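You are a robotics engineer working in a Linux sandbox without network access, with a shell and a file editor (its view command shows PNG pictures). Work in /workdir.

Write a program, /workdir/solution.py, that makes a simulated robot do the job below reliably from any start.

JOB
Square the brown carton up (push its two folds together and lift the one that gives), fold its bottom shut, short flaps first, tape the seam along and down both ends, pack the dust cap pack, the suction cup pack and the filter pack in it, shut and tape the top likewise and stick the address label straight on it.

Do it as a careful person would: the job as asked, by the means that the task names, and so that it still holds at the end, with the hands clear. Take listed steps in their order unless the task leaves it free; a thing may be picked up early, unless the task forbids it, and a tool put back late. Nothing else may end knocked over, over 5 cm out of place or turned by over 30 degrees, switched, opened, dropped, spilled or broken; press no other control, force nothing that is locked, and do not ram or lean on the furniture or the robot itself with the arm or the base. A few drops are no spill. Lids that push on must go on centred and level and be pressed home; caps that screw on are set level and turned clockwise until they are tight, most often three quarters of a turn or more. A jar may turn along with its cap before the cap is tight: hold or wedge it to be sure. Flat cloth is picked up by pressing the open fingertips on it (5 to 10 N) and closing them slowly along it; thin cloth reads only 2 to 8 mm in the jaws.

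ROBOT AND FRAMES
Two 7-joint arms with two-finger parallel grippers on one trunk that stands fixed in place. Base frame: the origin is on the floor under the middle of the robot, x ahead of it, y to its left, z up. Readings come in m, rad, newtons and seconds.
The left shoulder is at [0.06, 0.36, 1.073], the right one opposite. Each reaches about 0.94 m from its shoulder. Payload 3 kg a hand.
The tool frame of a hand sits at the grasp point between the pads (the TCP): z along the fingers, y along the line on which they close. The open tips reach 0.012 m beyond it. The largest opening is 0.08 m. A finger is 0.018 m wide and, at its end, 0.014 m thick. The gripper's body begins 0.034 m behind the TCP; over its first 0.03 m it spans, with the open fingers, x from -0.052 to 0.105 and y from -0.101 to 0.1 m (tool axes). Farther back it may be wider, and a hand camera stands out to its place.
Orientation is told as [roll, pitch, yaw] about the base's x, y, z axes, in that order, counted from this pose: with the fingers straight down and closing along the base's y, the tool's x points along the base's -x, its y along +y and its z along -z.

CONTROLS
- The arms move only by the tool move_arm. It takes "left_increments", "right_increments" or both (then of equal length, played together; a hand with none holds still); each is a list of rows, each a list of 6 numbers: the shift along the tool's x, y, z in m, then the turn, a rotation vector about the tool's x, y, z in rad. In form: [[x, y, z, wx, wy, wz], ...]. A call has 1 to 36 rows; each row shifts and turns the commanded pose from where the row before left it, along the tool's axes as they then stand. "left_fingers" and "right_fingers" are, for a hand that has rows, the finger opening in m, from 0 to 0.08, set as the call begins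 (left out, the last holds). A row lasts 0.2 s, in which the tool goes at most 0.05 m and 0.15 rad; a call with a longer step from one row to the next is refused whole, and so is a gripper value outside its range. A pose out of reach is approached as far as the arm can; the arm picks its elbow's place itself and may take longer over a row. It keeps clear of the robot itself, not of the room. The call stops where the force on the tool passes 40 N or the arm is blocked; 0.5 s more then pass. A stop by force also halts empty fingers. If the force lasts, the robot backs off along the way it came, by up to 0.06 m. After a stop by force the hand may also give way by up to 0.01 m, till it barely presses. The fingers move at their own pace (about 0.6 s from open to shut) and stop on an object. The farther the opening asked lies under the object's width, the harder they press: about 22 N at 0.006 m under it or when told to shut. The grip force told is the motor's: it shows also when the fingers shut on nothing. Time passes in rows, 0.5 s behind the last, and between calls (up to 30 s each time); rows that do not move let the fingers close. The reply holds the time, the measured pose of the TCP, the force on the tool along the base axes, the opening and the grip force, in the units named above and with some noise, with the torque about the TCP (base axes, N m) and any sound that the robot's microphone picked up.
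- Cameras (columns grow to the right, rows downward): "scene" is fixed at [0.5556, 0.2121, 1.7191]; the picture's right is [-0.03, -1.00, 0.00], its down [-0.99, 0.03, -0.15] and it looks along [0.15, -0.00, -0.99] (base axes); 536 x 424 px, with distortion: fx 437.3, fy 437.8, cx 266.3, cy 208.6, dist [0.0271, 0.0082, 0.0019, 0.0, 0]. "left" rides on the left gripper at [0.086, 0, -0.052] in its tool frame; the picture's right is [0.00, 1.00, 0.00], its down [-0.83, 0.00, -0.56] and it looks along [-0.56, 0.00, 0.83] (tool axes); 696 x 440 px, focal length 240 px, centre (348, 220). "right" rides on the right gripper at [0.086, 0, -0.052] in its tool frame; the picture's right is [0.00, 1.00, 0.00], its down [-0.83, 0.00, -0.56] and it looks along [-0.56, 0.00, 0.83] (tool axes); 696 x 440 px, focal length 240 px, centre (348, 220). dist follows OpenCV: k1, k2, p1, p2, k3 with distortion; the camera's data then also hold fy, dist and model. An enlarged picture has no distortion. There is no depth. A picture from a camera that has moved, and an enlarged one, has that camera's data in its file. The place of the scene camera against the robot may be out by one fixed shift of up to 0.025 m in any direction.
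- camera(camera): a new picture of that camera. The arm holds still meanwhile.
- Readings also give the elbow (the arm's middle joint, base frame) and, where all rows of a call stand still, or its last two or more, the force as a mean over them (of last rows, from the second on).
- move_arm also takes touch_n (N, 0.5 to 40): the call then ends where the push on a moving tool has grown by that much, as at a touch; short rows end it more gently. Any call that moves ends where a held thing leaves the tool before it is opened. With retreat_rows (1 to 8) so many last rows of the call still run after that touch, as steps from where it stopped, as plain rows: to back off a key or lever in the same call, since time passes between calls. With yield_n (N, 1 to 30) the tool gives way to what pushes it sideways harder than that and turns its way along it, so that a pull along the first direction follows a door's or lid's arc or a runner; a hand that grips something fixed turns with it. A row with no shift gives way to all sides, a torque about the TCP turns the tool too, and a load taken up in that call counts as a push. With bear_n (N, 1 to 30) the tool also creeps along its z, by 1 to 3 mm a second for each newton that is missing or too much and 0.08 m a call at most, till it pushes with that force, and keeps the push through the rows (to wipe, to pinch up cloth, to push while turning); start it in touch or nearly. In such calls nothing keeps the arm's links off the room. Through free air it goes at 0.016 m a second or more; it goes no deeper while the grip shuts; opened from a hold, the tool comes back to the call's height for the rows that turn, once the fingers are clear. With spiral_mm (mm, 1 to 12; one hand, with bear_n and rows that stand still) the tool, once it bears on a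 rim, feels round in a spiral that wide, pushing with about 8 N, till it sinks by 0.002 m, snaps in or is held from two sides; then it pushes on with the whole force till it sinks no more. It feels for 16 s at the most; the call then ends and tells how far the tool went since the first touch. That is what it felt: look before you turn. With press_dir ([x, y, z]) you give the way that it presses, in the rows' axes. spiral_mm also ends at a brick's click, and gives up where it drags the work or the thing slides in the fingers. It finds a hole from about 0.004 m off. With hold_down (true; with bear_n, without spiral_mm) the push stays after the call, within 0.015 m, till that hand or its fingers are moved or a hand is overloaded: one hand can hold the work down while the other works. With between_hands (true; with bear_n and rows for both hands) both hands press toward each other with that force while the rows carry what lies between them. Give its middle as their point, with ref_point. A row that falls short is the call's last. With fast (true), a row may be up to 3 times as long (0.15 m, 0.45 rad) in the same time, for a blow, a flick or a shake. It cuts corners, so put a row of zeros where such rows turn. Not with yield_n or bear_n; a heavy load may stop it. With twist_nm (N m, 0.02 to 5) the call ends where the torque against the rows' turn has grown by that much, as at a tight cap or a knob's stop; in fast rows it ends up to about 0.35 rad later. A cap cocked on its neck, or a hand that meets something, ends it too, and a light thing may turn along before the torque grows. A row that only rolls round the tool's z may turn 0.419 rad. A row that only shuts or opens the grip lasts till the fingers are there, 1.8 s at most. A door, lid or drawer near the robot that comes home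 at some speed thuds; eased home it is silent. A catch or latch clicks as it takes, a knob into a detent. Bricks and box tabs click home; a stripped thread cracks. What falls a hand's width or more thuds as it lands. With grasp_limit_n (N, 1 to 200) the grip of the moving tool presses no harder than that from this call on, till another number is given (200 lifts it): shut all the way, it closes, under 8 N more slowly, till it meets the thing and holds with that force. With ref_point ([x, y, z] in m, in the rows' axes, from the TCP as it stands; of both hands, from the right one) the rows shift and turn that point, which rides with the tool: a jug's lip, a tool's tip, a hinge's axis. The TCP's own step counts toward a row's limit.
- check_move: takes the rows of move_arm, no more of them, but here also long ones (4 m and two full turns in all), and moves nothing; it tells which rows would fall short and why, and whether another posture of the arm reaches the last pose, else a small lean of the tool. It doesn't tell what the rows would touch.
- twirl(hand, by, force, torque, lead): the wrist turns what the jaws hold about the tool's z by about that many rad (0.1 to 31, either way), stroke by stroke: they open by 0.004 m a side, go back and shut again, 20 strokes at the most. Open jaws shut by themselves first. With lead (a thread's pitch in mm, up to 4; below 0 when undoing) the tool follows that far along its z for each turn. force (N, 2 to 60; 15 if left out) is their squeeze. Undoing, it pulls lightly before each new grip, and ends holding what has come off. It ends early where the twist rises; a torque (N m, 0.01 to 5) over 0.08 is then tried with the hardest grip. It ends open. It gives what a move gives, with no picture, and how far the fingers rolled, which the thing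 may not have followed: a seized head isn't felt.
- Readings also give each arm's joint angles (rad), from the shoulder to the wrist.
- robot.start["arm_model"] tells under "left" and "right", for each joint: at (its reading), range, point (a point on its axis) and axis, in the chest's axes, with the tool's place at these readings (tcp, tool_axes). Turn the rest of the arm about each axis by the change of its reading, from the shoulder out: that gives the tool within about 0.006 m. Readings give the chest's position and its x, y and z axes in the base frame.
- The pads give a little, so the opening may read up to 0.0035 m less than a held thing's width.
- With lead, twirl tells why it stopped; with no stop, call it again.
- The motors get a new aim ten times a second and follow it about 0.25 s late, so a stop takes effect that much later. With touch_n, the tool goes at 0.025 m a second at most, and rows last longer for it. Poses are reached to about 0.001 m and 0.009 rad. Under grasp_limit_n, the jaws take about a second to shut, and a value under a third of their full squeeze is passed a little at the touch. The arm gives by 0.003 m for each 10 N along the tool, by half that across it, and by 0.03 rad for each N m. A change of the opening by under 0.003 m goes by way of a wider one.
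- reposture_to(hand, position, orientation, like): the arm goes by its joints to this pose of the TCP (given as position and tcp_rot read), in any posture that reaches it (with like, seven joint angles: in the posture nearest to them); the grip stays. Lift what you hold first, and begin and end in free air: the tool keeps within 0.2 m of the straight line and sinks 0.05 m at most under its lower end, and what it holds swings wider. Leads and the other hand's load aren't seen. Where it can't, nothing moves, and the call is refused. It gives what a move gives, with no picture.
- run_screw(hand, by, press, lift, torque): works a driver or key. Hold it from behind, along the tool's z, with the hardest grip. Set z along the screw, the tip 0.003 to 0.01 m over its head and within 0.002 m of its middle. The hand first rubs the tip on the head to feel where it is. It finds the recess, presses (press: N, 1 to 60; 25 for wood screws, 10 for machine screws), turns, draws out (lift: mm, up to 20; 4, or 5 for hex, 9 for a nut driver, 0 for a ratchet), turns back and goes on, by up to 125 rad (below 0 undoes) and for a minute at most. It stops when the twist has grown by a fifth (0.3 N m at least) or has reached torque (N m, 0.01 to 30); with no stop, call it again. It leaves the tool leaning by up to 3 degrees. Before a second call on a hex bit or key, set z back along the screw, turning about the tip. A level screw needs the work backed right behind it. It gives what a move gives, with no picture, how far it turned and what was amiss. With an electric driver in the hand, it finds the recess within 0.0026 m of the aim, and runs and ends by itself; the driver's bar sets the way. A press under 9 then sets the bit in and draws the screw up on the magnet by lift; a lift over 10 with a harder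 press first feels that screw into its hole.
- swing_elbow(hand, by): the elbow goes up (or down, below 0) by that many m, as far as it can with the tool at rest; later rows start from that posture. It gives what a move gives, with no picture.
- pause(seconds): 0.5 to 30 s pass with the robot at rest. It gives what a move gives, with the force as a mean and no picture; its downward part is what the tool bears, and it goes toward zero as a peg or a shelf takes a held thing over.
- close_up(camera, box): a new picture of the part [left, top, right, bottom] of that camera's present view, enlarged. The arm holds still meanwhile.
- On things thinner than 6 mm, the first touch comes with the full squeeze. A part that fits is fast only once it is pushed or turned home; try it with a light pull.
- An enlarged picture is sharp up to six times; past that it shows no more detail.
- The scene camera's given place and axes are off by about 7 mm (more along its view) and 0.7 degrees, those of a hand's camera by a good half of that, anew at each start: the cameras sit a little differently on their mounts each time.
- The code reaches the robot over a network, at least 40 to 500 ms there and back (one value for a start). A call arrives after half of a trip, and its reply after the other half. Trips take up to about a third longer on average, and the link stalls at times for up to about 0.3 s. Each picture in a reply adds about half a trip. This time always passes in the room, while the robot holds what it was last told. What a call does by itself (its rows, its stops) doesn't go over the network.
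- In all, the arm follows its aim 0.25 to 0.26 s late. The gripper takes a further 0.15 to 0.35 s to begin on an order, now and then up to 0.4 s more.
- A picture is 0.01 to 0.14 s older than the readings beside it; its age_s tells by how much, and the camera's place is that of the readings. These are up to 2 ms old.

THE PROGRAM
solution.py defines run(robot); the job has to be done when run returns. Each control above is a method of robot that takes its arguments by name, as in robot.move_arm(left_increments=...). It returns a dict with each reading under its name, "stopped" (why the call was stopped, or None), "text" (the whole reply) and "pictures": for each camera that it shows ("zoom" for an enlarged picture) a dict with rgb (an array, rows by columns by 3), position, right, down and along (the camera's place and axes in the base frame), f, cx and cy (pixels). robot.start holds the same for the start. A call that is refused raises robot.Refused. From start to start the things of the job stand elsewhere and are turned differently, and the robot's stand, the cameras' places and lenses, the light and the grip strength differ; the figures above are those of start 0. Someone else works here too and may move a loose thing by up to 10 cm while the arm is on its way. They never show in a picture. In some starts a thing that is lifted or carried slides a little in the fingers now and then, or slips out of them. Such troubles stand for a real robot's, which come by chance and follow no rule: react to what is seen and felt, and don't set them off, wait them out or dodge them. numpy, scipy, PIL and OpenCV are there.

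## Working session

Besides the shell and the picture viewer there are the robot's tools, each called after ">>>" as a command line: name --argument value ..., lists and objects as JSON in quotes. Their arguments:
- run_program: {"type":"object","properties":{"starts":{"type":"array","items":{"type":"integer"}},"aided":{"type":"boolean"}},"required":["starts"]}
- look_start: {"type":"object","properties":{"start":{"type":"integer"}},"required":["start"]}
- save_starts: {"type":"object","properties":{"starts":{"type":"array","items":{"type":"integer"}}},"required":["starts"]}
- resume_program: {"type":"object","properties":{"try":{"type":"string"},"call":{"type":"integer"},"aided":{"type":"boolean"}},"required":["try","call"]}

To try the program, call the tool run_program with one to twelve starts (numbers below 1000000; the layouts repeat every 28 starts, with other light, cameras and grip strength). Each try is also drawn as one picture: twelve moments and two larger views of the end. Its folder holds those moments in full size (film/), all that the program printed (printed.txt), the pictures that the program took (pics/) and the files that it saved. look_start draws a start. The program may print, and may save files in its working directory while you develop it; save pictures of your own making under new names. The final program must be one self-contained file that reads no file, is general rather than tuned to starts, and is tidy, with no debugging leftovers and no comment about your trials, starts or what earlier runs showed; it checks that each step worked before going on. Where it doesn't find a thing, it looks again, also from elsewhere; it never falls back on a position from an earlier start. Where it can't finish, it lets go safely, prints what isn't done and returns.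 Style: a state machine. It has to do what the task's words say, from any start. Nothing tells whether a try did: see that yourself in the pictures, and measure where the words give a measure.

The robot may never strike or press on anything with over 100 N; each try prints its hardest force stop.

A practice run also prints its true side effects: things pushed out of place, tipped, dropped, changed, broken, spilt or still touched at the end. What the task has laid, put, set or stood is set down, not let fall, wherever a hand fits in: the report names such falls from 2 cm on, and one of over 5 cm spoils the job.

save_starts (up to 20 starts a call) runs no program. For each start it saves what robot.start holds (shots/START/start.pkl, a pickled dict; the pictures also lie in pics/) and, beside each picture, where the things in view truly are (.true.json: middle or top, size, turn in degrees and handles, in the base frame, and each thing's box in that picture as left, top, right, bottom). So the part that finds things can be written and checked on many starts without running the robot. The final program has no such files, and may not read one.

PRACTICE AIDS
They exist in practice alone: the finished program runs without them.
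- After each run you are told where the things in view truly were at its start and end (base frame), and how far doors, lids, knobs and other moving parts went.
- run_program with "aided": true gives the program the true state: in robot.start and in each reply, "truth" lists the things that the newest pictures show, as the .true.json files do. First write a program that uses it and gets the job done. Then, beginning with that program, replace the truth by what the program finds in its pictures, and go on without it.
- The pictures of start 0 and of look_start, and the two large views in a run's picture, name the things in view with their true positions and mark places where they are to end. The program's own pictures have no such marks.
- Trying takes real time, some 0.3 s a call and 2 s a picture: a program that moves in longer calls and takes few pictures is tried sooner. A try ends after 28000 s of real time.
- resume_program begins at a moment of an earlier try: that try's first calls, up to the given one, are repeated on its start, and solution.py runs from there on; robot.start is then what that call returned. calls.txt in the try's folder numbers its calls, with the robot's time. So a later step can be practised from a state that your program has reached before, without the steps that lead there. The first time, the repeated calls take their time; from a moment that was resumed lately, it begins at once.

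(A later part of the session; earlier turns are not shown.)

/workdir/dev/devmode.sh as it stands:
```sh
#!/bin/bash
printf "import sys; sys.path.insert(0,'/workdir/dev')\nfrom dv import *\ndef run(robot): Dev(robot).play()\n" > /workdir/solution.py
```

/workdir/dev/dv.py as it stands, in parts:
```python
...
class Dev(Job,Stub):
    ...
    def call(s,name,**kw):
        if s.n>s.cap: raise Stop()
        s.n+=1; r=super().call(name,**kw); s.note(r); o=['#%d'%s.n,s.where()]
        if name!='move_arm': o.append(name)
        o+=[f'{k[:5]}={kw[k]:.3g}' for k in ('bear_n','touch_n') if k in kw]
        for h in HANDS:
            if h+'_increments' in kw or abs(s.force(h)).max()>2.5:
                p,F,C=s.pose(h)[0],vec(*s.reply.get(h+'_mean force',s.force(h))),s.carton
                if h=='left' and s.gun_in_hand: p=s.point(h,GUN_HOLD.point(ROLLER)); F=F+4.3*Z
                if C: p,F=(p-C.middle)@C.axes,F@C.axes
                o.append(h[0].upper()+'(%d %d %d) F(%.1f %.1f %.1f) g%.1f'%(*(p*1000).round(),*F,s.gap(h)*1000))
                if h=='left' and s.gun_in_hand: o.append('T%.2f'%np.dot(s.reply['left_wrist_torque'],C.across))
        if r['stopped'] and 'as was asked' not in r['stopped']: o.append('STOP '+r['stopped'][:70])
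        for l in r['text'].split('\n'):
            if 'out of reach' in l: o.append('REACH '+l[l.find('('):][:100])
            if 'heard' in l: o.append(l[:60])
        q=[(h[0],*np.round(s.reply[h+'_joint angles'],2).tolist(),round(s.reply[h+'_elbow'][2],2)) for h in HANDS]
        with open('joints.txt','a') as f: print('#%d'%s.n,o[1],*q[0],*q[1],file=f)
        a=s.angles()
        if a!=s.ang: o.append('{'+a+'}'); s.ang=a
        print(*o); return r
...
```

View /workdir/runs/094_start100/film.png

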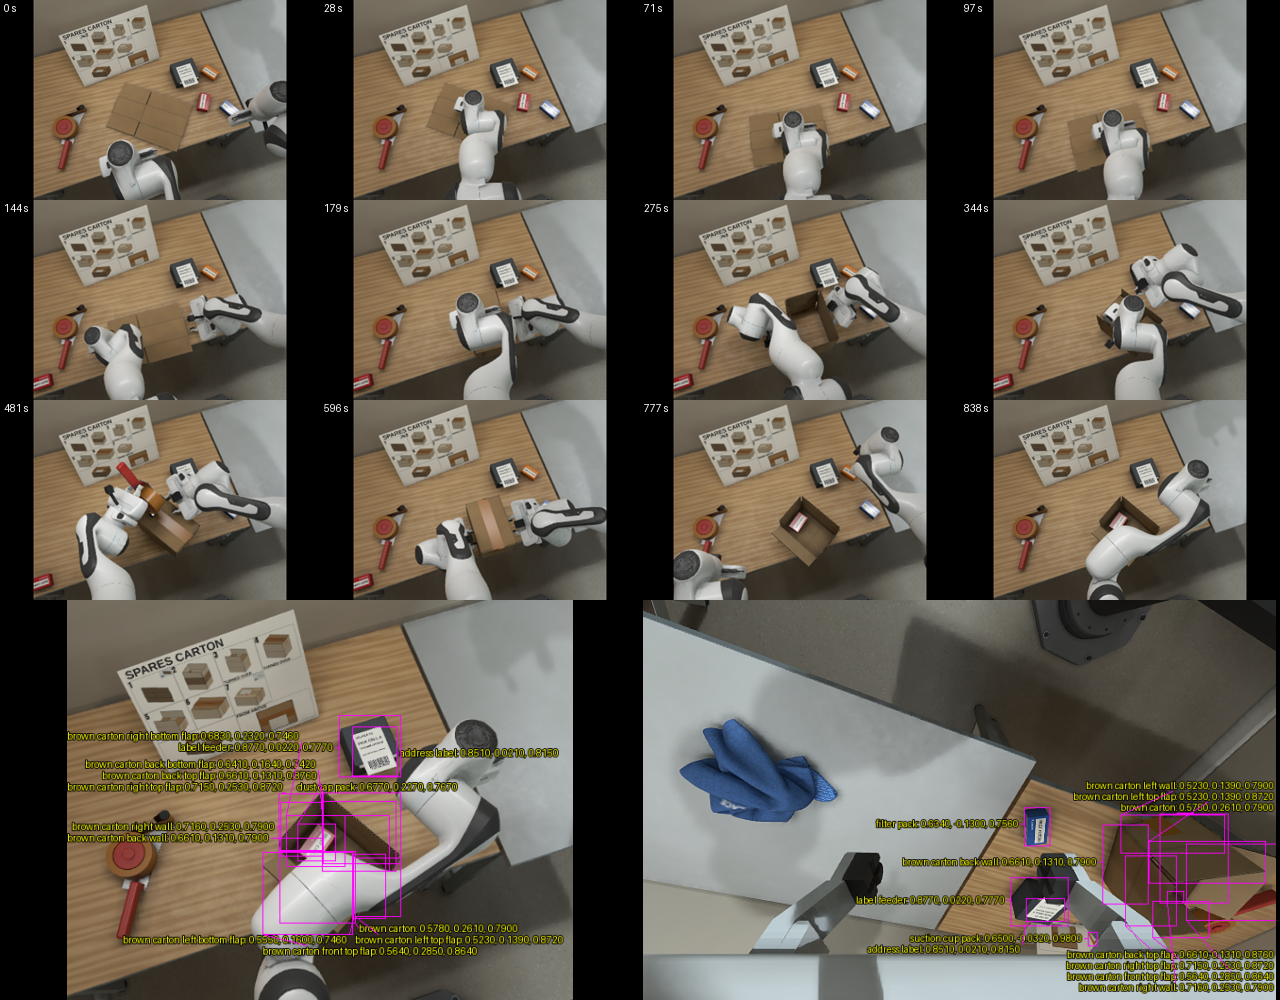

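View /workdir/runs/094_start107/film.png

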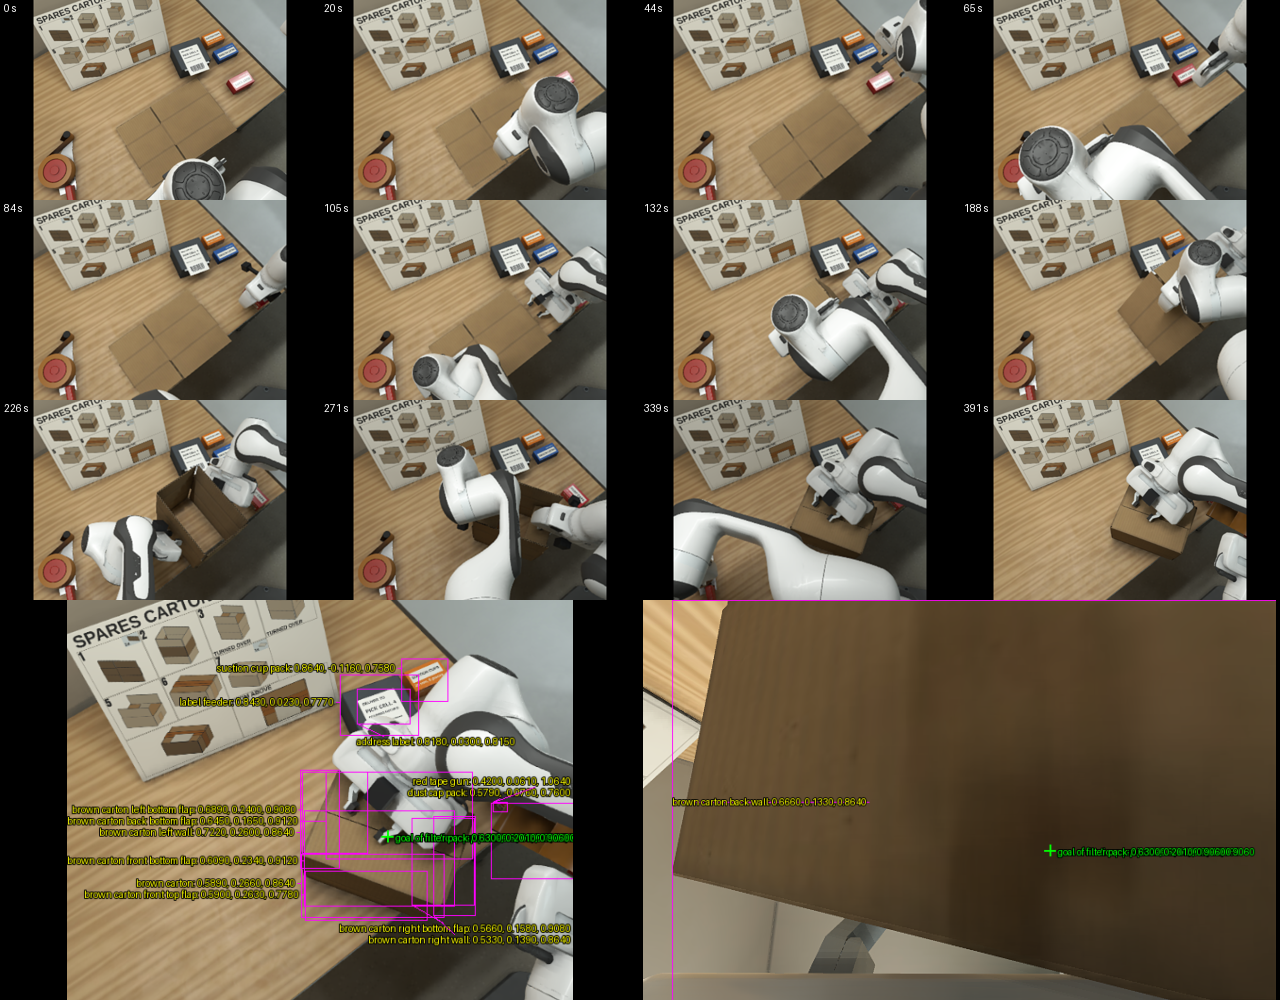

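```bash
cd /workdir; tail -45 runs/094_start107/calls.txt | tr '\n' ';'; echo; cat runs/094_start100/pics/322_left.json | tr -d '\n ' | cut -c1-600; echo; cat dev/kin.py | head -60; dev/devmode.sh
```

```text
132 305.5 s move_arm;133 308.1 s move_arm;134 311.4 s move_arm;135 312.4 s move_arm;136 314.5 s move_arm;137 320.5 s move_arm;138 322.6 s move_arm;139 325.6 s move_arm;140 328.1 s move_arm;141 329.7 s move_arm;142 331.3 s move_arm;143 332.7 s move_arm;144 335.2 s move_arm;145 335.3 s camera;146 338.9 s move_arm;147 344.0 s reposture_to;148 344.1 s camera;149 345.6 s move_arm;150 348.2 s move_arm;151 350.9 s move_arm;152 353.7 s move_arm;153 361.6 s move_arm;154 367.0 s move_arm;155 368.7 s swing_elbow;156 370.0 s swing_elbow;157 370.2 s camera;158 373.7 s move_arm;159 374.6 s move_arm;160 375.5 s move_arm;161 376.3 s move_arm;162 378.0 s pause;163 378.8 s move_arm;164 379.6 s move_arm;165 380.5 s move_arm;166 381.4 s move_arm;167 383.0 s pause;168 383.8 s move_arm;169 384.7 s move_arm;170 385.5 s move_arm;171 386.3 s move_arm;172 387.9 s pause;173 388.8 s move_arm;174 389.6 s move_arm;175 390.5 s move_arm;176 391.3 s move_arm;

import numpy as np, pickle
from lib import *
def rodr(a, t):
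    c, s = math.cos(t), math.sin(t); x, y, z = a; C = 1 - c
    return np.array([[c+x*x*C, x*y*C-z*s, x*z*C+y*s],[y*x*C+z*s, c+y*y*C, y*z*C-x*s],[z*x*C-y*s, z*y*C+x*s, c+z*z*C]])
class Kin:
    def __init__(s, start, h):
        m = start['arm_model'][h]; s.at = np.array(m['at']); s.lo, s.hi = np.array(m['range']).T
        o = np.array(start['chest position']); s.pts = np.array(m['point']) + o
        s.ax = np.array([unit(a) for a in m['axis']]); s.tcp = np.array(m['tcp']) + o
        U, _, V = np.linalg.svd(np.array(m['tool_axes']).T); s.R = U @ V
    def fk(s, q):
        R = np.eye(3); t = np.zeros(3); P = []; Ax = []
        for i in range(7):
            p = R @ s.pts[i] + t; a = R @ s.ax[i]; P.append(p); Ax.append(a)
            Q = rodr(a, q[i] - s.at[i]); R = Q @ R; t = Q @ (t - p) + p
        return R @ s.tcp + t, R @ s.R, np.array(P), np.array(Ax)
    def ik(s, p, R, q, n=80, center=0.0):
        q = np.array(q, float)
        for it in range(n):
            p0, R1, P, Ax = s.fk(q)
            e = np.r_[p - p0, 0.3 * cv2.Rodrigues(R @ R1.T)[0].ravel()]
            if np.linalg.norm(e) < 3e-4 and (not center or it > n // 2): break
            J = np.vstack([np.cross(Ax, p0 - P).T, 0.3 * Ax.T])
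            free = np.ones(7)
            for _ in range(2):
                Jf = J * free; Ji = Jf.T @ np.linalg.inv(Jf @ Jf.T + 1e-4 * np.eye(6)); dq = Ji @ e
                if center and it < n // 2:
                    g = -center * ((2 * q - s.lo - s.hi) / (s.hi - s.lo)) ** 5; dq += (np.eye(7) - Ji @ Jf) @ (g * free)
                hit = ((q + dq < s.lo) & (q <= s.lo + 1e-6)) | ((q + dq > s.hi) & (q >= s.hi - 1e-6))
                if not hit.any(): break
                free[hit] = 0
            dq *= min(1, 0.3 / max(1e-9, abs(dq).max()))
            q = np.clip(q + dq, s.lo, s.hi)
        return q, np.linalg.norm(e)
    def margin(s, q): return min((q - s.lo).min(), (s.hi - q).min())
    def solve(s, p, R, tries=25, seed=0):
        rng = np.random.default_rng(seed); out = []
        for k in range(tries):
            q0 = s.at.copy() if k == 0 else np.clip(s.at + rng.normal(size=7) * [.6, .5, .7, .5, 1.2, .7, 1.5], s.lo, s.hi)
            q, e = s.ik(np.array(p, float), R, q0, center=0.5)
            if e < 1e-3:
                P = s.fk(q)[2]
                if P[3, 2] > 0.9: out.append((s.margin(q), q, P[3], P[4]))
        return sorted(out, key=lambda o: -o[0])
def arms():
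    st = pickle.load(open('/workdir/shots/0/start.pkl', 'rb'))
    return {h: Kin(st, h) for h in ('left', 'right')}
if __name__ == '__main__':
    K = arms()
    for h in K: print(K[h].fk(K[h].at)[:2])
    st = pickle.load(open('/workdir/shots/2/start.pkl', 'rb'))
    for h in K: print(K[h].fk(np.array(st[h + '_joint angles']))[:2], st[h + '_position'])
    for p, R in [([0.65,0.33,1.05],frame([1,0,-0.1],x=[0,0,1])), ([0.72,0.33,1.05],rot(Y,-35)@R0), ([0.72,0.66,0.88],down(0)), ([0.75,0.55,0.87],down(60))]:
        print(K['left'].solve(p, R)[:1])cat: runs/094_start100/pics/322_left.json: No such file or directory
```

```bash
cd /workdir; python3 - <<'E'
import re
s=open('dev/dv.py').read()
s=s.replace("o.append('REACH '+l[l.find('('):][:100])","o.append('REACH '+l[l.find('('):][:260])").replace("cap=620","cap=750")
open('dev/dv.py','w').write(s)
E
cat solution.py; cat /tmp/p.sh; cat /tmp/st.py
```

```text
import sys; sys.path.insert(0,'/workdir/dev')
from dv import *
def run(robot): Dev(robot).play()
#!/bin/bash
# run start from to width
awk -v a=$3 -v b=$4 '{n=substr($1,2)+0} /^#/ && n>=a && n<=b || /^(FIT|==|TROUBLE)/ && m>=a && m<=b; /^#/{m=n}' /workdir/runs/$1_start$2/log.txt | sed -e 's/>_play//; s/^\(#[0-9]* \)[a-z_<>]*>\([a-z_]*>[a-z_]*\)/\1\2/' | cut -c1-${5:-190}
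import re,glob,numpy as np,sys
rows=[];P=[]
for f in sorted(glob.glob('runs/'+sys.argv[1]+'/log.txt')):
    prev=None;cur=None
    for l in open(f):
        if l.startswith('==') and ' tape ' in l: cur=dict(f=f[14:16],n=l.split()[1],ng=0,fg=0,ns=0,fs=0,snaps=[],low=0);P.append(cur)
        m=re.search(r'^#(\d+) (\S*lay_tape\S*) (?:bear_=(\S+) )?L\((\S+) (\S+) (\S+)\) F\((\S+) (\S+) (\S+)\) g(\S+) T(\S+)',l)
        if not m: continue
        a,c,z,fx,fy,fz,g,T=map(float,m.groups()[3:]); b=m.group(3)
        if 'g0' not in cur: cur['g0']=g
        k='n' if a<0 else 'f'; cur[k+'g']=max(cur[k+'g'],round(g-cur['g0'],1)); cur[k+'s']+='round_edge' in l
        if 'snap' in l: cur['snaps'].append((int(a),int(z)))
        if b and 'roll' in m.group(2) and prev and abs(fx)<1.8 and fz>3 and z>50: rows.append((round(np.hypot(prev[0],prev[1]-4.3),1),round(prev[1]-4.3,1),round(fz-float(b),1),'re' if 'round' in l else 'r'))
        prev=(fx,fz)
for r in sorted(rows):
    if r[0]<3.3 and r[3]=='re': print(r[:3],end=' ')
print()
for p in P: print(p['f'],p['n'],'near',p['ns'],p['ng'],'far',p['fs'],p['fg'],p['snaps'])
```

>>> run_program --starts '[100,105,107,23]' --aided true

```text
start 100: the program ran to its end; ended at 814 s after 325 calls; force stops 0; side effects: cups pack is still touched; picture: runs/095_start100/film.png
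truly, at the start (base frame, m): dust cap pack middle [0.708, -0.02, 0.76], turned -30.0 degrees; brown carton inside top [0.742, 0.341, 0.818], turned -128.0 degrees; suction cup pack middle [0.85, -0.109, 0.758], turned 35.0 degrees; filter pack middle [0.634, -0.13, 0.756], turned 29.0 degrees; address label middle [0.851, 0.021, 0.815], turned -89.0 degrees; brown carton back bottom flap middle [0.615, 0.249, 0.751], turned to 0.0 degrees (shut 90.0, open 0.0); brown carton right bottom flap middle [0.597, 0.219, 0.744], turned to -0.0 degrees (shut 90.0, open 0.0); brown carton front bottom flap middle [0.707, 0.368, 0.742], turned to 0.0 degrees (shut 90.0, open 0.0); brown carton left bottom flap middle [0.731, 0.394, 0.748], turned to 0.0 degrees (shut 90.0, open 0.0); brown carton back wall middle [0.684, 0.197, 0.751], turned to 178.0 degrees (shut 90.0, open 0.0); brown carton right wall middle [0.662, 0.169, 0.744], turned to 2.0 degrees (shut 90.0, open 0.0); brown carton left wall middle [0.797, 0.343, 0.748], turned to 2.0 degrees (shut 90.0, open 0.0); brown carton right top flap middle [0.728, 0.119, 0.744], turned to -0.0 degrees (shut 90.0, open 0.0); brown carton back top flap middle [0.752, 0.144, 0.751], turned to 0.0 degrees (shut 90.0, open 0.0)
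truly, at the end (base frame, m): brown carton middle [0.578, 0.257, 0.79], turned 32.0 degrees; dust cap pack middle [0.677, 0.223, 0.767], turned 123.0 degrees; suction cup pack middle [0.654, -0.03, 0.992], turned -179.0 degrees; filter pack middle [0.634, -0.13, 0.756], turned 29.0 degrees; address label middle [0.851, 0.021, 0.815], turned -89.0 degrees; brown carton back top flap middle [0.664, 0.129, 0.876], turned to 0.0 degrees (shut 90.0, open 0.0); brown carton left top flap middle [0.526, 0.134, 0.872], turned to 0.3 degrees (shut 90.0, open 0.0); brown carton back wall middle [0.664, 0.129, 0.79], turned to 92.0 degrees (shut 90.0, open 0.0); brown carton left wall middle [0.526, 0.134, 0.79], turned to 88.0 degrees (shut 90.0, open 0.0); brown carton right top flap middle [0.716, 0.252, 0.872], turned to 0.2 degrees (shut 90.0, open 0.0); label feeder middle [0.877, 0.022, 0.777], turned -89.0 degrees; brown carton back bottom flap middle [0.643, 0.162, 0.742], turned to 89.9 degrees (shut 90.0, open 0.0); brown carton left bottom flap middle [0.558, 0.155, 0.746], turned to 89.7 degrees (shut 90.0, open 0.0); brown carton front top flap middle [0.564, 0.281, 0.864], turned to -46.6 degrees (shut 90.0, open 0.0); brown carton right wall middle [0.716, 0.252, 0.79], turned to 88.0 degrees (shut 90.0, open 0.0); brown carton right bottom flap middle [0.684, 0.231, 0.746], turned to 89.7 degrees (shut 90.0, open 0.0)
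truly, parts that move: brown carton back bottom flap turns from 90 (shut) to 0 (open) degrees: 0 at the start, 0 to 90.3 on the way, 89.9 at the end; brown carton right bottom flap turns from 90 (shut) to 0 (open) degrees: -0 at the start, -0 to 127.4 on the way, 89.7 at the end; brown carton front bottom flap turns from 90 (shut) to 0 (open) degrees: 0 at the start, 0 to 90.3 on the way, 89.9 at the end; brown carton left bottom flap turns from 90 (shut) to 0 (open) degrees: 0 at the start, 0 to 116.7 on the way, 89.7 at the end; brown carton back wall turns from 90 (shut) to 0 (open) degrees: 178 at the start, 49.5 to 178 on the way, 92 at the end; brown carton right wall turns from 90 (shut) to 0 (open) degrees: 2 at the start, 2 to 130.5 on the way, 88 at the end; brown carton left wall turns from 90 (shut) to 0 (open) degrees: 2 at the start, 2 to 130.5 on the way, 88 at the end; brown carton right top flap turns from 90 (shut) to 0 (open) degrees: -0 at the start, -0 to 0.3 on the way, 0.2 at the end
; done; 2; calls; 325; #############; #313 pack: a pose was out of reach

start 105: the program ran to its end; ended at 1274 s after 548 calls; force stops 1, the hardest at 40 N; side effects: none; picture: runs/095_start105/film.png
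truly, at the start (base frame, m): brown carton middle [0.725, 0.407, 0.742], turned -102.0 degrees; dust cap pack middle [0.724, -0.059, 0.76], turned 5.0 degrees; brown carton inside top [0.684, 0.416, 0.818], turned -102.0 degrees; suction cup pack middle [0.74, 0.038, 0.758], turned -111.0 degrees; filter pack middle [0.652, -0.18, 0.756], turned 15.0 degrees; address label middle [0.878, -0.017, 0.815], turned -74.0 degrees; brown carton back bottom flap middle [0.609, 0.279, 0.751], turned to 0.0 degrees (shut 90.0, open 0.0); brown carton right bottom flap middle [0.605, 0.244, 0.744], turned to -0.0 degrees (shut 90.0, open 0.0); brown carton front bottom flap middle [0.641, 0.425, 0.742], turned to 0.0 degrees (shut 90.0, open 0.0); brown carton back wall middle [0.693, 0.26, 0.751], turned to 178.0 degrees (shut 90.0, open 0.0); brown carton left bottom flap middle [0.652, 0.459, 0.748], turned to 0.0 degrees (shut 90.0, open 0.0); brown carton left wall middle [0.733, 0.441, 0.748], turned to 2.0 degrees (shut 90.0, open 0.0); brown carton back top flap middle [0.778, 0.242, 0.751], turned to 0.0 degrees (shut 90.0, open 0.0); brown carton right top flap middle [0.767, 0.209, 0.744], turned to -0.0 degrees (shut 90.0, open 0.0)
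truly, at the end (base frame, m): brown carton middle [0.583, 0.259, 0.79], turned 32.0 degrees; address label middle [0.632, 0.169, 0.84], turned -57.0 degrees; brown carton front top flap middle [0.603, 0.227, 0.838], turned to 90.2 degrees (shut 90.0, open 0.0)
truly, parts that move: brown carton back bottom flap turns from 90 (shut) to 0 (open) degrees: 0 at the start, 0 to 90.3 on the way, 90 at the end; brown carton right bottom flap turns from 90 (shut) to 0 (open) degrees: -0 at the start, -0 to 132.1 on the way, 89.7 at the end; brown carton front bottom flap turns from 90 (shut) to 0 (open) degrees: 0 at the start, 0 to 90.3 on the way, 90 at the end; brown carton back wall turns from 90 (shut) to 0 (open) degrees: 178 at the start, 45 to 178 on the way, 92.2 at the end; brown carton left bottom flap turns from 90 (shut) to 0 (open) degrees: 0 at the start, 0 to 112.3 on the way, 89.7 at the end; brown carton left wall turns from 90 (shut) to 0 (open) degrees: 2 at the start, 2 to 135 on the way, 87.8 at the end; brown carton back top flap turns from 90 (shut) to 0 (open) degrees: 0 at the start, -1.6 to 90.3 on the way, 90.3 at the end; brown carton right top flap turns from 90 (shut) to 0 (open) degrees: -0 at the start, -0 to 121.6 on the way, 90 at the end
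; done; 5; calls; 548; ##########################; #43 clear_packs: the dust cap pack is not in the hand; #491 take_label_off: stopped in row 1 (right hand): the force on the to

start 107: the program ran to its end; ended at 1035 s after 474 calls; force stops 0; side effects: none; picture: runs/095_start107/film.png
truly, at the start (base frame, m): dust cap pack middle [0.655, -0.074, 0.76], turned 82.0 degrees; brown carton inside top [0.622, 0.31, 0.818], turned -94.0 degrees; suction cup pack middle [0.864, -0.116, 0.758], turned -101.0 degrees; filter pack middle [0.785, -0.115, 0.756], turned 81.0 degrees; address label middle [0.818, 0.03, 0.815], turned -105.0 degrees; brown carton left bottom flap middle [0.584, 0.348, 0.748], turned to 0.0 degrees (shut 90.0, open 0.0); brown carton front bottom flap middle [0.578, 0.313, 0.742], turned to 0.0 degrees (shut 90.0, open 0.0); brown carton left wall middle [0.666, 0.343, 0.748], turned to 2.0 degrees (shut 90.0, open 0.0); brown carton back bottom flap middle [0.569, 0.164, 0.751], turned to 0.0 degrees (shut 90.0, open 0.0); brown carton left top flap middle [0.748, 0.338, 0.748], turned to 0.0 degrees (shut 90.0, open 0.0); brown carton right bottom flap middle [0.57, 0.128, 0.744], turned to -0.0 degrees (shut 90.0, open 0.0); brown carton back wall middle [0.655, 0.158, 0.751], turned to 178.0 degrees (shut 90.0, open 0.0); brown carton front top flap middle [0.75, 0.303, 0.742], turned to 0.0 degrees (shut 90.0, open 0.0); label feeder middle [0.843, 0.023, 0.777], turned -105.0 degrees; brown carton right wall middle [0.653, 0.123, 0.744], turned to 2.0 degrees (shut 90.0, open 0.0); brown carton back top flap middle [0.741, 0.153, 0.751], turned to 0.0 degrees (shut 90.0, open 0.0)
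truly, at the end (base frame, m): brown carton middle [0.582, 0.262, 0.79], turned 30.0 degrees; dust cap pack middle [0.682, 0.221, 0.767], turned 122.0 degrees; brown carton inside top [0.621, 0.196, 0.748], turned 30.0 degrees; suction cup pack middle [0.864, -0.116, 0.758], turned -101.0 degrees; filter pack middle [0.58, -0.046, 0.756], turned 0.0 degrees; address label middle [0.818, 0.03, 0.815], turned -105.0 degrees; brown carton front top flap middle [0.568, 0.286, 0.864], turned to -46.3 degrees (shut 90.0, open 0.0); red tape gun middle [0.739, 0.646, 0.769], turned -19.0 degrees; brown carton right top flap middle [0.72, 0.254, 0.872], turned to 0.2 degrees (shut 90.0, open 0.0)
truly, parts that move: brown carton left bottom flap turns from 90 (shut) to 0 (open) degrees: 0 at the start, 0 to 115.7 on the way, 89.7 at the end; brown carton front bottom flap turns from 90 (shut) to 0 (open) degrees: 0 at the start, 0 to 90.3 on the way, 90 at the end; brown carton left wall turns from 90 (shut) to 0 (open) degrees: 2 at the start, 2 to 130.6 on the way, 87.6 at the end; brown carton back bottom flap turns from 90 (shut) to 0 (open) degrees: 0 at the start, 0 to 90.3 on the way, 90 at the end; brown carton left top flap turns from 90 (shut) to 0 (open) degrees: 0 at the start, 0 to 1 on the way, 1 at the end; brown carton right bottom flap turns from 90 (shut) to 0 (open) degrees: -0 at the start, -0 to 124.8 on the way, 89.7 at the end; brown carton back wall turns from 90 (shut) to 0 (open) degrees: 178 at the start, 49.4 to 178 on the way, 92.4 at the end; brown carton front top flap turns from 90 (shut) to 0 (open) degrees: 0 at the start, -81.6 to 7.5 on the way, -46.3 at the end
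; done; 2; calls; 474; #############

start 23: the program ran to its end; ended at 1352 s after 502 calls; force stops 0; side effects: none; picture: runs/095_start23/film.png
truly, at the start (base frame, m): dust cap pack middle [0.655, -0.074, 0.76], turned 82.0 degrees; brown carton inside top [0.622, 0.31, 0.818], turned -94.0 degrees; suction cup pack middle [0.864, -0.116, 0.758], turned -101.0 degrees; filter pack middle [0.785, -0.115, 0.756], turned 81.0 degrees; address label middle [0.818, 0.03, 0.815], turned -105.0 degrees; brown carton left bottom flap middle [0.584, 0.348, 0.748], turned to 0.0 degrees (shut 90.0, open 0.0); brown carton front bottom flap middle [0.578, 0.313, 0.742], turned to 0.0 degrees (shut 90.0, open 0.0); brown carton left wall middle [0.666, 0.343, 0.748], turned to 2.0 degrees (shut 90.0, open 0.0); brown carton back bottom flap middle [0.569, 0.164, 0.751], turned to 0.0 degrees (shut 90.0, open 0.0); brown carton right bottom flap middle [0.57, 0.128, 0.744], turned to -0.0 degrees (shut 90.0, open 0.0); brown carton back wall middle [0.655, 0.158, 0.751], turned to 178.0 degrees (shut 90.0, open 0.0); brown carton left top flap middle [0.748, 0.338, 0.748], turned to 0.0 degrees (shut 90.0, open 0.0); brown carton front top flap middle [0.75, 0.303, 0.742], turned to 0.0 degrees (shut 90.0, open 0.0); brown carton right wall middle [0.653, 0.123, 0.744], turned to 2.0 degrees (shut 90.0, open 0.0); brown carton back top flap middle [0.741, 0.153, 0.751], turned to 0.0 degrees (shut 90.0, open 0.0); brown carton right top flap middle [0.735, 0.118, 0.744], turned to -0.0 degrees (shut 90.0, open 0.0)
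truly, at the end (base frame, m): brown carton middle [0.578, 0.316, 0.79], turned 32.0 degrees; address label middle [0.626, 0.221, 0.84], turned -57.0 degrees; brown carton front top flap middle [0.598, 0.283, 0.838], turned to 90.1 degrees (shut 90.0, open 0.0); brown carton right top flap middle [0.685, 0.29, 0.834], turned to 89.8 degrees (shut 90.0, open 0.0); red tape gun middle [0.74, 0.648, 0.769], turned -19.0 degrees; brown carton left top flap middle [0.558, 0.214, 0.834], turned to 89.8 degrees (shut 90.0, open 0.0); brown carton right wall middle [0.716, 0.311, 0.79], turned to 87.7 degrees (shut 90.0, open 0.0); brown carton back top flap middle [0.644, 0.221, 0.838], turned to 90.1 degrees (shut 90.0, open 0.0)
truly, parts that move: brown carton left bottom flap turns from 90 (shut) to 0 (open) degrees: 0 at the start, 0 to 114.4 on the way, 89.7 at the end; brown carton front bottom flap turns from 90 (shut) to 0 (open) degrees: 0 at the start, 0 to 90.3 on the way, 89.9 at the end; brown carton left wall turns from 90 (shut) to 0 (open) degrees: 2 at the start, 2 to 132.5 on the way, 87.7 at the end; brown carton back bottom flap turns from 90 (shut) to 0 (open) degrees: 0 at the start, -0.5 to 90.3 on the way, 89.9 at the end; brown carton right bottom flap turns from 90 (shut) to 0 (open) degrees: -0 at the start, -0 to 128.3 on the way, 89.7 at the end; brown carton back wall turns from 90 (shut) to 0 (open) degrees: 178 at the start, 47.5 to 178 on the way, 92.3 at the end; brown carton left top flap turns from 90 (shut) to 0 (open) degrees: 0 at the start, 0 to 119.5 on the way, 89.8 at the end; brown carton front top flap turns from 90 (shut) to 0 (open) degrees: 0 at the start, -80 to 90.3 on the way, 90.1 at the end
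; done; 5; calls; 502; ##########################
```

```bash
cd /workdir; /tmp/p.sh 095 100 300 313 330; grep -E "^#(30[5-9]|31[0-1]) " runs/095_start100/joints.txt; echo; grep -n "==" runs/095_start107/log.txt | tail -32 | head -8; /tmp/p.sh 095 107 335 360 200
```

```text
#300 look_at>travel L(-1 120 284) F(0.2 0.3 -0.3) g79.5 R(-17 -122 283) F(-0.3 0.2 -0.2) g79.6
#301 track>look_at camera
#302 track>look_at camera
FIT #302 carton_in  2 [0.621 0.194] 32.0 [0.33] cpu 0.4 guess [0. 0. 0.] left flap out 0.174 skew -2.7 err [0.1 0.6 0.2]
#303 withdraw>travel R(-459 -415 309) F(0.1 0.0 -0.4) g79.6
#304 come>travel L(-164 -181 125) F(-1.1 -0.8 0.3) g79.5
#305 hover>find_pack camera
FIT #305 pack_in suction cup pack 1 [ 0.579 -0.048] -0.2 [0.41 0.28] cpu 0.1 err [-0.8 -1.9 -0.2]
#306 pack>lift L(-162 -183 26) F(0.5 0.2 0.2) g67.7
#307 pack>lift touch=8 L(-163 -182 -15) F(0.3 -0.1 0.6) g67.7
#308 lift>grip L(-163 -182 -15) F(-0.2 0.1 0.5) g48.5
#309 pack>lift L(-162 -181 55) F(0.1 -0.1 -0.7) g48.5
#310 pack>lower_into L(-124 -205 133) F(-0.4 -0.3 -0.4) g48.5 REACH (row 3: joint 1 at its end (1 is at the shoulder); short by 0.018 m and 0.0 rad)
#311 pack>lower_into L(-120 -206 142) F(-0.5 -0.0 -0.9) g48.5 REACH (row 1: joint 1 at its end (1 is at the shoulder); short by 0.02 m and 0.0 rad)
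#312 pack>lower_into L(-117 -206 144) F(1.0 -0.4 -0.3) g48.5 REACH (row 1: joint 1 at its end (1 is at the shoulder); short by 0.037 m and 0.0 rad)
#313 pack>lower_into L(-116 -206 146) F(0.1 -0.6 -0.5) g48.5 REACH (row 1: joint 1 at its end (1 is at the shoulder); short by 0.034 m and 0.0 rad)
TROUBLE #313 pack a pose was out of reach
#305 pack>hover>find_pack l 2.81 -1.19 -1.76 1.68 -1.2 1.35 -1.86 1.18 r 0.88 -0.77 -0.83 2.46 -0.56 1.31 0.03 1.34
#306 pack>lift l 2.86 -1.3 -1.9 1.67 -1.31 1.23 -1.84 1.13 r 0.88 -0.77 -0.83 2.46 -0.56 1.31 0.03 1.34
#307 pack>lift l 2.86 -1.42 -1.89 1.65 -1.44 1.24 -1.83 1.09 r 0.88 -0.77 -0.83 2.46 -0.56 1.31 0.03 1.34
#308 pack>lift>grip l 2.86 -1.42 -1.89 1.65 -1.44 1.24 -1.83 1.1 r 0.88 -0.77 -0.83 2.46 -0.56 1.31 0.03 1.34
#309 pack>lift l 2.82 -1.34 -1.8 1.69 -1.35 1.32 -1.84 1.13 r 0.88 -0.77 -0.83 2.46 -0.56 1.31 0.03 1.34
#310 pack>lower_into l 2.86 -1.45 -1.56 1.5 -1.45 1.59 -1.93 1.11 r 0.88 -0.77 -0.83 2.46 -0.56 1.31 0.03 1.34
#311 pack>lower_into l 2.86 -1.42 -1.57 1.48 -1.42 1.58 -1.94 1.12 r 0.88 -0.77 -0.83 2.46 -0.56 1.31 0.03 1.34

231:== #192 turn_on_end t=478 real=285
256:== #214 turn_upright t=530 real=312
270:== #226 make_room t=557 real=326
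296:== #249 pack t=610 real=353
317:== #267 pack t=652 real=372
334:== #281 pack t=683 real=386
343:== #287 pack t=695 real=392
352:== #293 pack t=706 real=396
#335 hover>find_pack camera
FIT #335 pack_in suction cup pack 1 [ 0.864 -0.114] 77.9 [0.44 0.26] cpu 0.1 err [ 0.2  2.  -1.1]
== #335 pack t=785 real=435
#336 look_at>travel L(0 119 284) F(-0.1 0.2 1.4) g79.8 R(-15 -120 283) F(-0.8 -0.3 -0.2) g79.0
#337 track>look_at camera
#338 track>look_at camera
FIT #338 carton_in  2 [0.624 0.196] 30.6 [0.35] cpu 0.5 guess [ 0.  0. -0.] left flap out 0.174 skew -2.4 err [-0.1 -1.1  0.1]
#339 withdraw>travel L(95 367 309) F(0.4 -0.3 -0.3) g79.8
#340 come>travel R(35 -403 119) F(0.6 -0.8 -0.9) g79.0
#341 hover>find_pack camera
FIT #341 pack_in suction cup pack 1 [ 0.857 -0.117] 90.8 [0.34 0.27] cpu 0.1 err [-7.4 -1.5 11.8]
== #341 pack t=800 real=442
#342 look_at>travel L(0 119 285) F(0.4 -0.5 -0.2) g79.8 R(-17 -123 284) F(0.3 0.4 0.5) g79.0
#343 track>look_at camera
#344 track>look_at camera
FIT #344 carton_in  2 [0.624 0.196] 30.4 [0.36] cpu 0.4 guess [ 0.  0. -0.] left flap out 0.174 skew -2.4 err [-0.1 -1.1 -0. ]
#345 withdraw>travel L(95 367 309) F(-0.0 -0.4 -0.3) g79.8
#346 come>travel R(32 -407 120) F(0.4 -0.0 0.2) g79.0
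#347 hover>find_pack camera
FIT #347 pack_in suction cup pack 1 [ 0.872 -0.123] 64.9 [0.29 0.23] cpu 0.1 err [  7.9  -7.  -14.1]
== #347 pack t=810 real=448
#348 look_at>travel L(1 119 283) F(0.5 0.2 0.7) g79.8 R(-16 -120 283) F(0.3 0.4 -0.2) g79.0
#349 track>look_at camera
#350 track>look_at camera
FIT #350 carton_in  2 [0.624 0.196] 30.6 [0.35] cpu 0.4 guess [ 0. -0.  0.] left flap out 0.174 skew -2.8 err [-0.1 -1.3  0.2]
#351 withdraw>travel L(97 366 309) F(-0.3 -0.2 -0.3) g79.8
#352 come>travel R(33 -413 121) F(0.3 0.3 0.2) g79.0
#353 hover>find_pack camera
FIT #353 pack_in suction cup pack 1 [ 0.861 -0.117] 82.7 [0.43 0.37] cpu 0.1 err [-2.7 -1.   3.7]
== #353 pack t=821 real=454
#354 look_at>travel L(-1 120 282) F(-0.2 -0.5 -0.1) g79.8 R(-13 -120 281) F(0.0 -0.4 0.3) g79.0
#355 track>look_at camera
#356 track>look_at camera
FIT #356 carton_in  2 [0.624 0.197] 30.6 [0.35] cpu 0.4 guess [0. 0. 0.] left flap out 0.174 skew -2.6 err [-0.1 -0.9  0.2]
#357 withdraw>travel L(97 367 310) F(0.0 -0.4 0.5) g79.8
#358 come>travel R(31 -406 120) F(0.4 -0.3 0.1) g79.0
#359 hover>find_pack camera
FIT #359 pack_in suction cup pack 1 [ 0.872 -0.123] 63.0 [0.33 0.26] cpu 0.1 err [  8.1  -7.3 -16. ]
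== #359 pack t=832 real=460
#360 look_at>travel L(-1 119 284) F(0.1 -0.3 0.9) g79.8 R(-14 -122 284) F(-0.2 -0.6 0.3) g79.0
```

```bash
cd /workdir; cat > /tmp/j1.py <<'E'
import glob,sys,collections
for f in sorted(glob.glob('runs/08[79]_*/joints.txt')+glob.glob('runs/09[5-9]_*/joints.txt')):
    out=[];prev={'l':0,'r':0}
    for l in open(f):
        t=l.split()
        if len(t)<20: continue
        for h,o in (('l',3),('r',12)):
            q=list(map(float,t[o:o+8])); big=abs(q[0])>1.9
            if big!=prev[h]: out.append('%s%s%s:%s(%.1f,%.1f,%.1f)'%('+' if big else '-',h,t[0],t[1].split('>')[0] if big else '',*q[:3]))
            prev[h]=big
    print(f[5:18],*out[:8])
E
python3 /tmp/j1.py; grep -E "^#(2[6-9][0-9]|30[0-5]) " runs/095_start100/joints.txt | cut -d' ' -f1-11 | awk '{k=$4$5$6; if(k!=p)print; p=k}'
```

```text
087_start31/j +l#132:track(-2.4,0.2,2.5) -l#135:(-0.5,0.9,0.9) +l#162:track(-1.9,0.2,2.1) -l#164:(-0.9,0.8,0.8) +l#256:turn_upright(2.3,-1.0,-2.2) -l#273:(1.6,-0.8,-1.6) +l#277:make_room(2.2,-0.4,-2.0) -l#282:(1.7,-0.3,-1.5)
087_start34/j +l#121:track(-2.4,0.2,2.5) -l#124:(-0.5,0.9,0.9) +l#151:track(-1.9,0.2,2.1) -l#154:(-0.6,0.8,0.3) +l#267:make_room(2.2,-0.4,-2.0) -l#272:(1.6,-0.3,-1.5) +l#305:pack(2.1,0.3,-2.0) -l#311:(1.4,1.0,-0.9)
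087_start38/j +l#100:track(-2.4,0.2,2.5) -l#103:(-0.5,0.9,0.9) +l#132:track(-2.8,-1.0,2.0) -l#133:(-0.6,0.7,0.2) +l#225:turn_upright(2.3,-1.0,-2.3) -l#242:(1.6,-0.8,-1.6) +l#246:make_room(2.2,-0.4,-2.0) -l#251:(1.7,-0.4,-1.6)
087_start39/j +l#234:turn_upright(2.3,-1.0,-2.2) -l#250:(1.6,-0.8,-1.6) +l#254:make_room(2.2,-0.4,-2.0) -l#259:(1.6,-0.3,-1.5) +r#279:come(2.1,0.8,-2.3) -r#294:(1.0,0.9,-0.8) +r#297:come(2.1,0.7,-2.4) -r#312:(1.0,0.9,-0.8)
087_start41/j +l#153:track(-2.7,-0.9,2.0) -l#154:(-0.6,0.7,0.3) +l#241:turn_upright(2.3,-1.0,-2.3) -l#258:(1.6,-0.8,-1.6) +l#262:make_room(2.2,-0.4,-2.0) -l#267:(1.7,-0.4,-1.6) +r#273:come(2.0,0.8,-2.3) -r#288:(1.1,0.9,-0.8)
087_start42/j +l#125:track(-2.3,0.2,2.5) -l#128:(-0.5,0.9,0.9) +l#155:track(-2.0,0.2,2.1) -l#157:(-0.9,0.8,0.8) +l#270:make_room(2.2,-0.4,-2.0) -l#275:(1.6,-0.3,-1.5) +r#281:come(2.1,0.7,-2.4) +l#294:pack(2.1,0.2,-2.1)
087_start43/j +l#172:track(-2.8,-0.9,2.0) -l#173:(-0.7,0.7,0.4) +l#269:turn_upright(2.3,-1.0,-2.3) -l#286:(1.6,-0.8,-1.6) +l#290:make_room(2.2,-0.4,-2.0) -l#295:(1.6,-0.3,-1.5) +r#301:come(2.1,0.8,-2.3) +l#308:pack(2.4,-0.4,-2.0)
087_start44/j +l#121:track(-2.4,0.2,2.5) -l#140:(-1.5,0.6,1.5) +l#151:track(-2.2,0.2,2.4) -l#153:(-0.9,0.9,0.8) +l#251:turn_upright(2.3,-1.0,-2.3) -l#269:(1.6,-0.8,-1.6) +l#273:make_room(2.1,-0.4,-2.0) -l#278:(1.6,-0.4,-1.5)
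087_start45/j +l#120:track(-2.4,0.2,2.5) -l#138:(-1.9,-0.2,2.0) +l#150:track(-2.2,0.2,2.4) -l#153:(-0.6,0.7,0.3) +l#244:turn_upright(2.3,-1.1,-2.2) -l#261:(1.6,-0.8,-1.6) +l#265:make_room(2.2,-0.4,-2.0) -l#270:(1.6,-0.3,-1.5)
087_start47/j +l#129:track(-2.3,0.2,2.5) -l#132:(-0.5,0.9,0.9) +l#161:track(-2.8,-1.2,1.7) -l#162:(-0.6,0.8,0.3) +l#273:make_room(2.2,-0.4,-2.0) -l#278:(1.7,-0.3,-1.6) +r#284:come(2.1,0.8,-2.4) +l#297:pack(2.0,0.3,-1.9)
087_start48/j +l#131:track(-2.3,0.2,2.5) -l#150:(-1.5,0.6,1.5) +l#161:track(-2.2,0.2,2.4) -l#164:(-0.6,0.6,0.3) +l#347:turn_upright(2.3,-1.1,-2.2) -l#365:(1.6,-0.8,-1.6) +l#369:make_room(2.1,-0.4,-2.0) -l#374:(1.6,-0.4,-1.5)
087_start5/jo +l#315:make_room(-2.0,0.5,2.0) -l#316:(-1.7,-0.1,1.9) +l#323:pack(-1.9,-1.1,2.4) -l#325:(-1.9,-1.0,2.3) +l#328:pack(-1.9,-1.0,2.2) -l#331:(-1.8,-0.8,2.0) +l#338:find_pack(-2.9,-1.1,1.6) -l#343:(-0.4,-0.2,0.0)
089_start0/jo +l#140:track(-2.4,0.2,2.5) -l#143:(-0.5,0.9,0.9) +l#170:track(-1.9,0.2,2.1) -l#173:(-0.6,0.7,0.3)
089_start13/j +l#111:track(-2.2,0.2,2.4) -l#129:(-1.9,-0.2,2.1) +l#141:track(-2.2,0.2,2.4) -l#144:(-0.6,0.7,0.3)
089_start16/j +l#110:track(-2.4,0.2,2.5) -l#113:(-0.5,0.8,0.9) +l#140:track(-1.9,0.2,2.1) -l#142:(-0.9,0.9,0.8) +l#319:let_go(-1.9,1.0,1.9) -l#321:(-0.4,-0.2,0.0)
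089_start2/jo +l#110:track(-2.4,0.2,2.5) -l#113:(-0.5,0.8,0.9)
089_start20/j +l#131:track(-2.3,0.2,2.5) -l#134:(-0.5,0.9,0.9) +l#163:track(-2.8,-0.8,2.1) -l#164:(-0.6,0.7,0.3)
089_start3/jo +l#121:track(-2.4,0.2,2.5) -l#124:(-0.5,0.9,0.9)
089_start48/j +l#132:track(-2.4,0.2,2.5) -l#151:(-1.4,0.5,1.4) +l#160:fold_left(-1.9,0.4,1.9) -l#165:(-0.6,0.6,0.3)
089_start5/jo +l#163:track(-2.2,0.0,2.4) -l#171:(-1.8,-0.2,1.8) +l#174:fold_short(-1.9,-0.7,2.1) -l#181:(-1.9,-0.6,2.0) +l#182:fold_right(-2.2,-0.3,2.2) -l#200:(-0.5,-0.2,0.0)
095_start100/ +l#110:track(-2.3,0.2,2.5) -l#129:(-1.4,0.4,1.4) +l#138:fold_left(-2.0,0.4,1.9) -l#142:(-0.9,0.8,0.8) +l#239:turn_upright(2.3,-1.0,-2.2) -l#256:(1.6,-0.8,-1.6) +l#260:make_room(2.2,-0.4,-2.0) -l#265:(1.6,-0.3,-1.5)
095_start105/ +l#127:track(-2.4,0.2,2.5) -l#130:(-0.5,0.9,0.9) +r#130:fold_short(1.9,0.7,-1.2) -r#131:(1.8,0.9,-1.1) +l#157:track(-1.9,0.2,2.1) -l#159:(-0.7,1.0,0.7) +l#262:turn_upright(2.3,-1.0,-2.2) -l#279:(1.6,-0.8,-1.6)
095_start107/ +l#102:fold_short(2.5,-1.1,-1.9) +r#102:fold_short(1.9,0.7,-1.2) -r#103:(1.8,0.9,-1.1) -l#107:(1.6,-1.0,-1.3) +l#110:fold_short(2.2,-0.8,-1.7) -l#118:(1.6,-1.4,-1.6) +l#131:track(2.1,-1.0,-2.0) -l#132:(-0.6,0.7,0.3)
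095_start23/j +l#99:track(-2.4,0.2,2.5) -l#118:(-1.5,0.4,1.5) +l#127:fold_left(-2.0,0.4,1.9) -l#132:(-0.6,0.8,0.3) +l#223:turn_upright(2.3,-1.0,-2.3) -l#241:(1.6,-0.8,-1.6) +l#245:make_room(2.2,-0.4,-2.0) -l#250:(1.6,-0.3,-1.5)
#260 make_room>open_left_flap l 2.19 -0.38 -2.03 2.44 -0.19 0.3 -0.73 1.35
#263 make_room>open_left_flap l 2.1 -0.39 -2.09 2.58 -0.25 0.19 -0.81 1.35
#264 make_room>open_left_flap l 2.11 -0.39 -2.1 2.58 -0.25 0.19 -0.81 1.35
#265 make_room>open_left_flap l 1.61 -0.31 -1.48 2.52 -0.09 0.43 -0.82 1.38
#267 make_room>open_left_flap l 0.88 -0.67 -0.98 2.62 -0.35 0.77 -0.79 1.35
#268 track>look_at>travel l 1.12 -0.23 -0.94 2.21 -0.21 1.07 -0.7 1.39
#272 find_pack>come>travel l 1.7 -0.88 -2.19 1.54 -0.77 1.13 -1.89 1.24
#274 pack>lift l 1.76 -1.02 -2.3 1.53 -0.86 1.0 -1.85 1.19
#275 pack>lift l 1.78 -1.09 -2.34 1.52 -0.91 0.94 -1.83 1.17
#276 pack>lift>grip l 1.78 -1.09 -2.33 1.52 -0.91 0.94 -1.83 1.17
#277 pack>lift l 1.74 -0.97 -2.26 1.56 -0.84 1.02 -1.86 1.21
#278 pack>lower_into l 2.52 -0.34 -2.08 2.03 -1.13 1.06 0.1 1.36
#279 pack>lower_into l 2.55 -0.49 -2.1 2.02 -1.28 1.08 0.2 1.33
#280 pack>lower_into l 2.62 -0.82 -2.19 2.01 -1.63 1.14 0.44 1.25
#281 pack>lower_into l 2.63 -0.92 -2.18 1.98 -1.71 1.19 0.47 1.23
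#282 pack>lower_into>grip l 2.62 -0.92 -2.18 1.98 -1.71 1.19 0.47 1.23
#283 pack>lower_into l 2.41 -0.66 -1.9 2.02 -1.44 1.22 0.24 1.31
#284 pack>packs_in_carton>travel l 1.69 -0.83 -1.29 2.16 -0.81 1.36 -0.27 1.3
#286 track>look_at>travel l 1.7 -0.84 -1.29 2.15 -0.82 1.37 -0.26 1.3
#289 come>withdraw>travel l 1.19 -0.91 -1.25 2.1 -0.85 1.48 -0.12 1.29
#300 track>look_at>travel l 1.68 -0.84 -1.29 2.16 -0.82 1.37 -0.29 1.3
#304 find_pack>come>travel l 2.81 -1.19 -1.76 1.68 -1.2 1.35 -1.86 1.18
```

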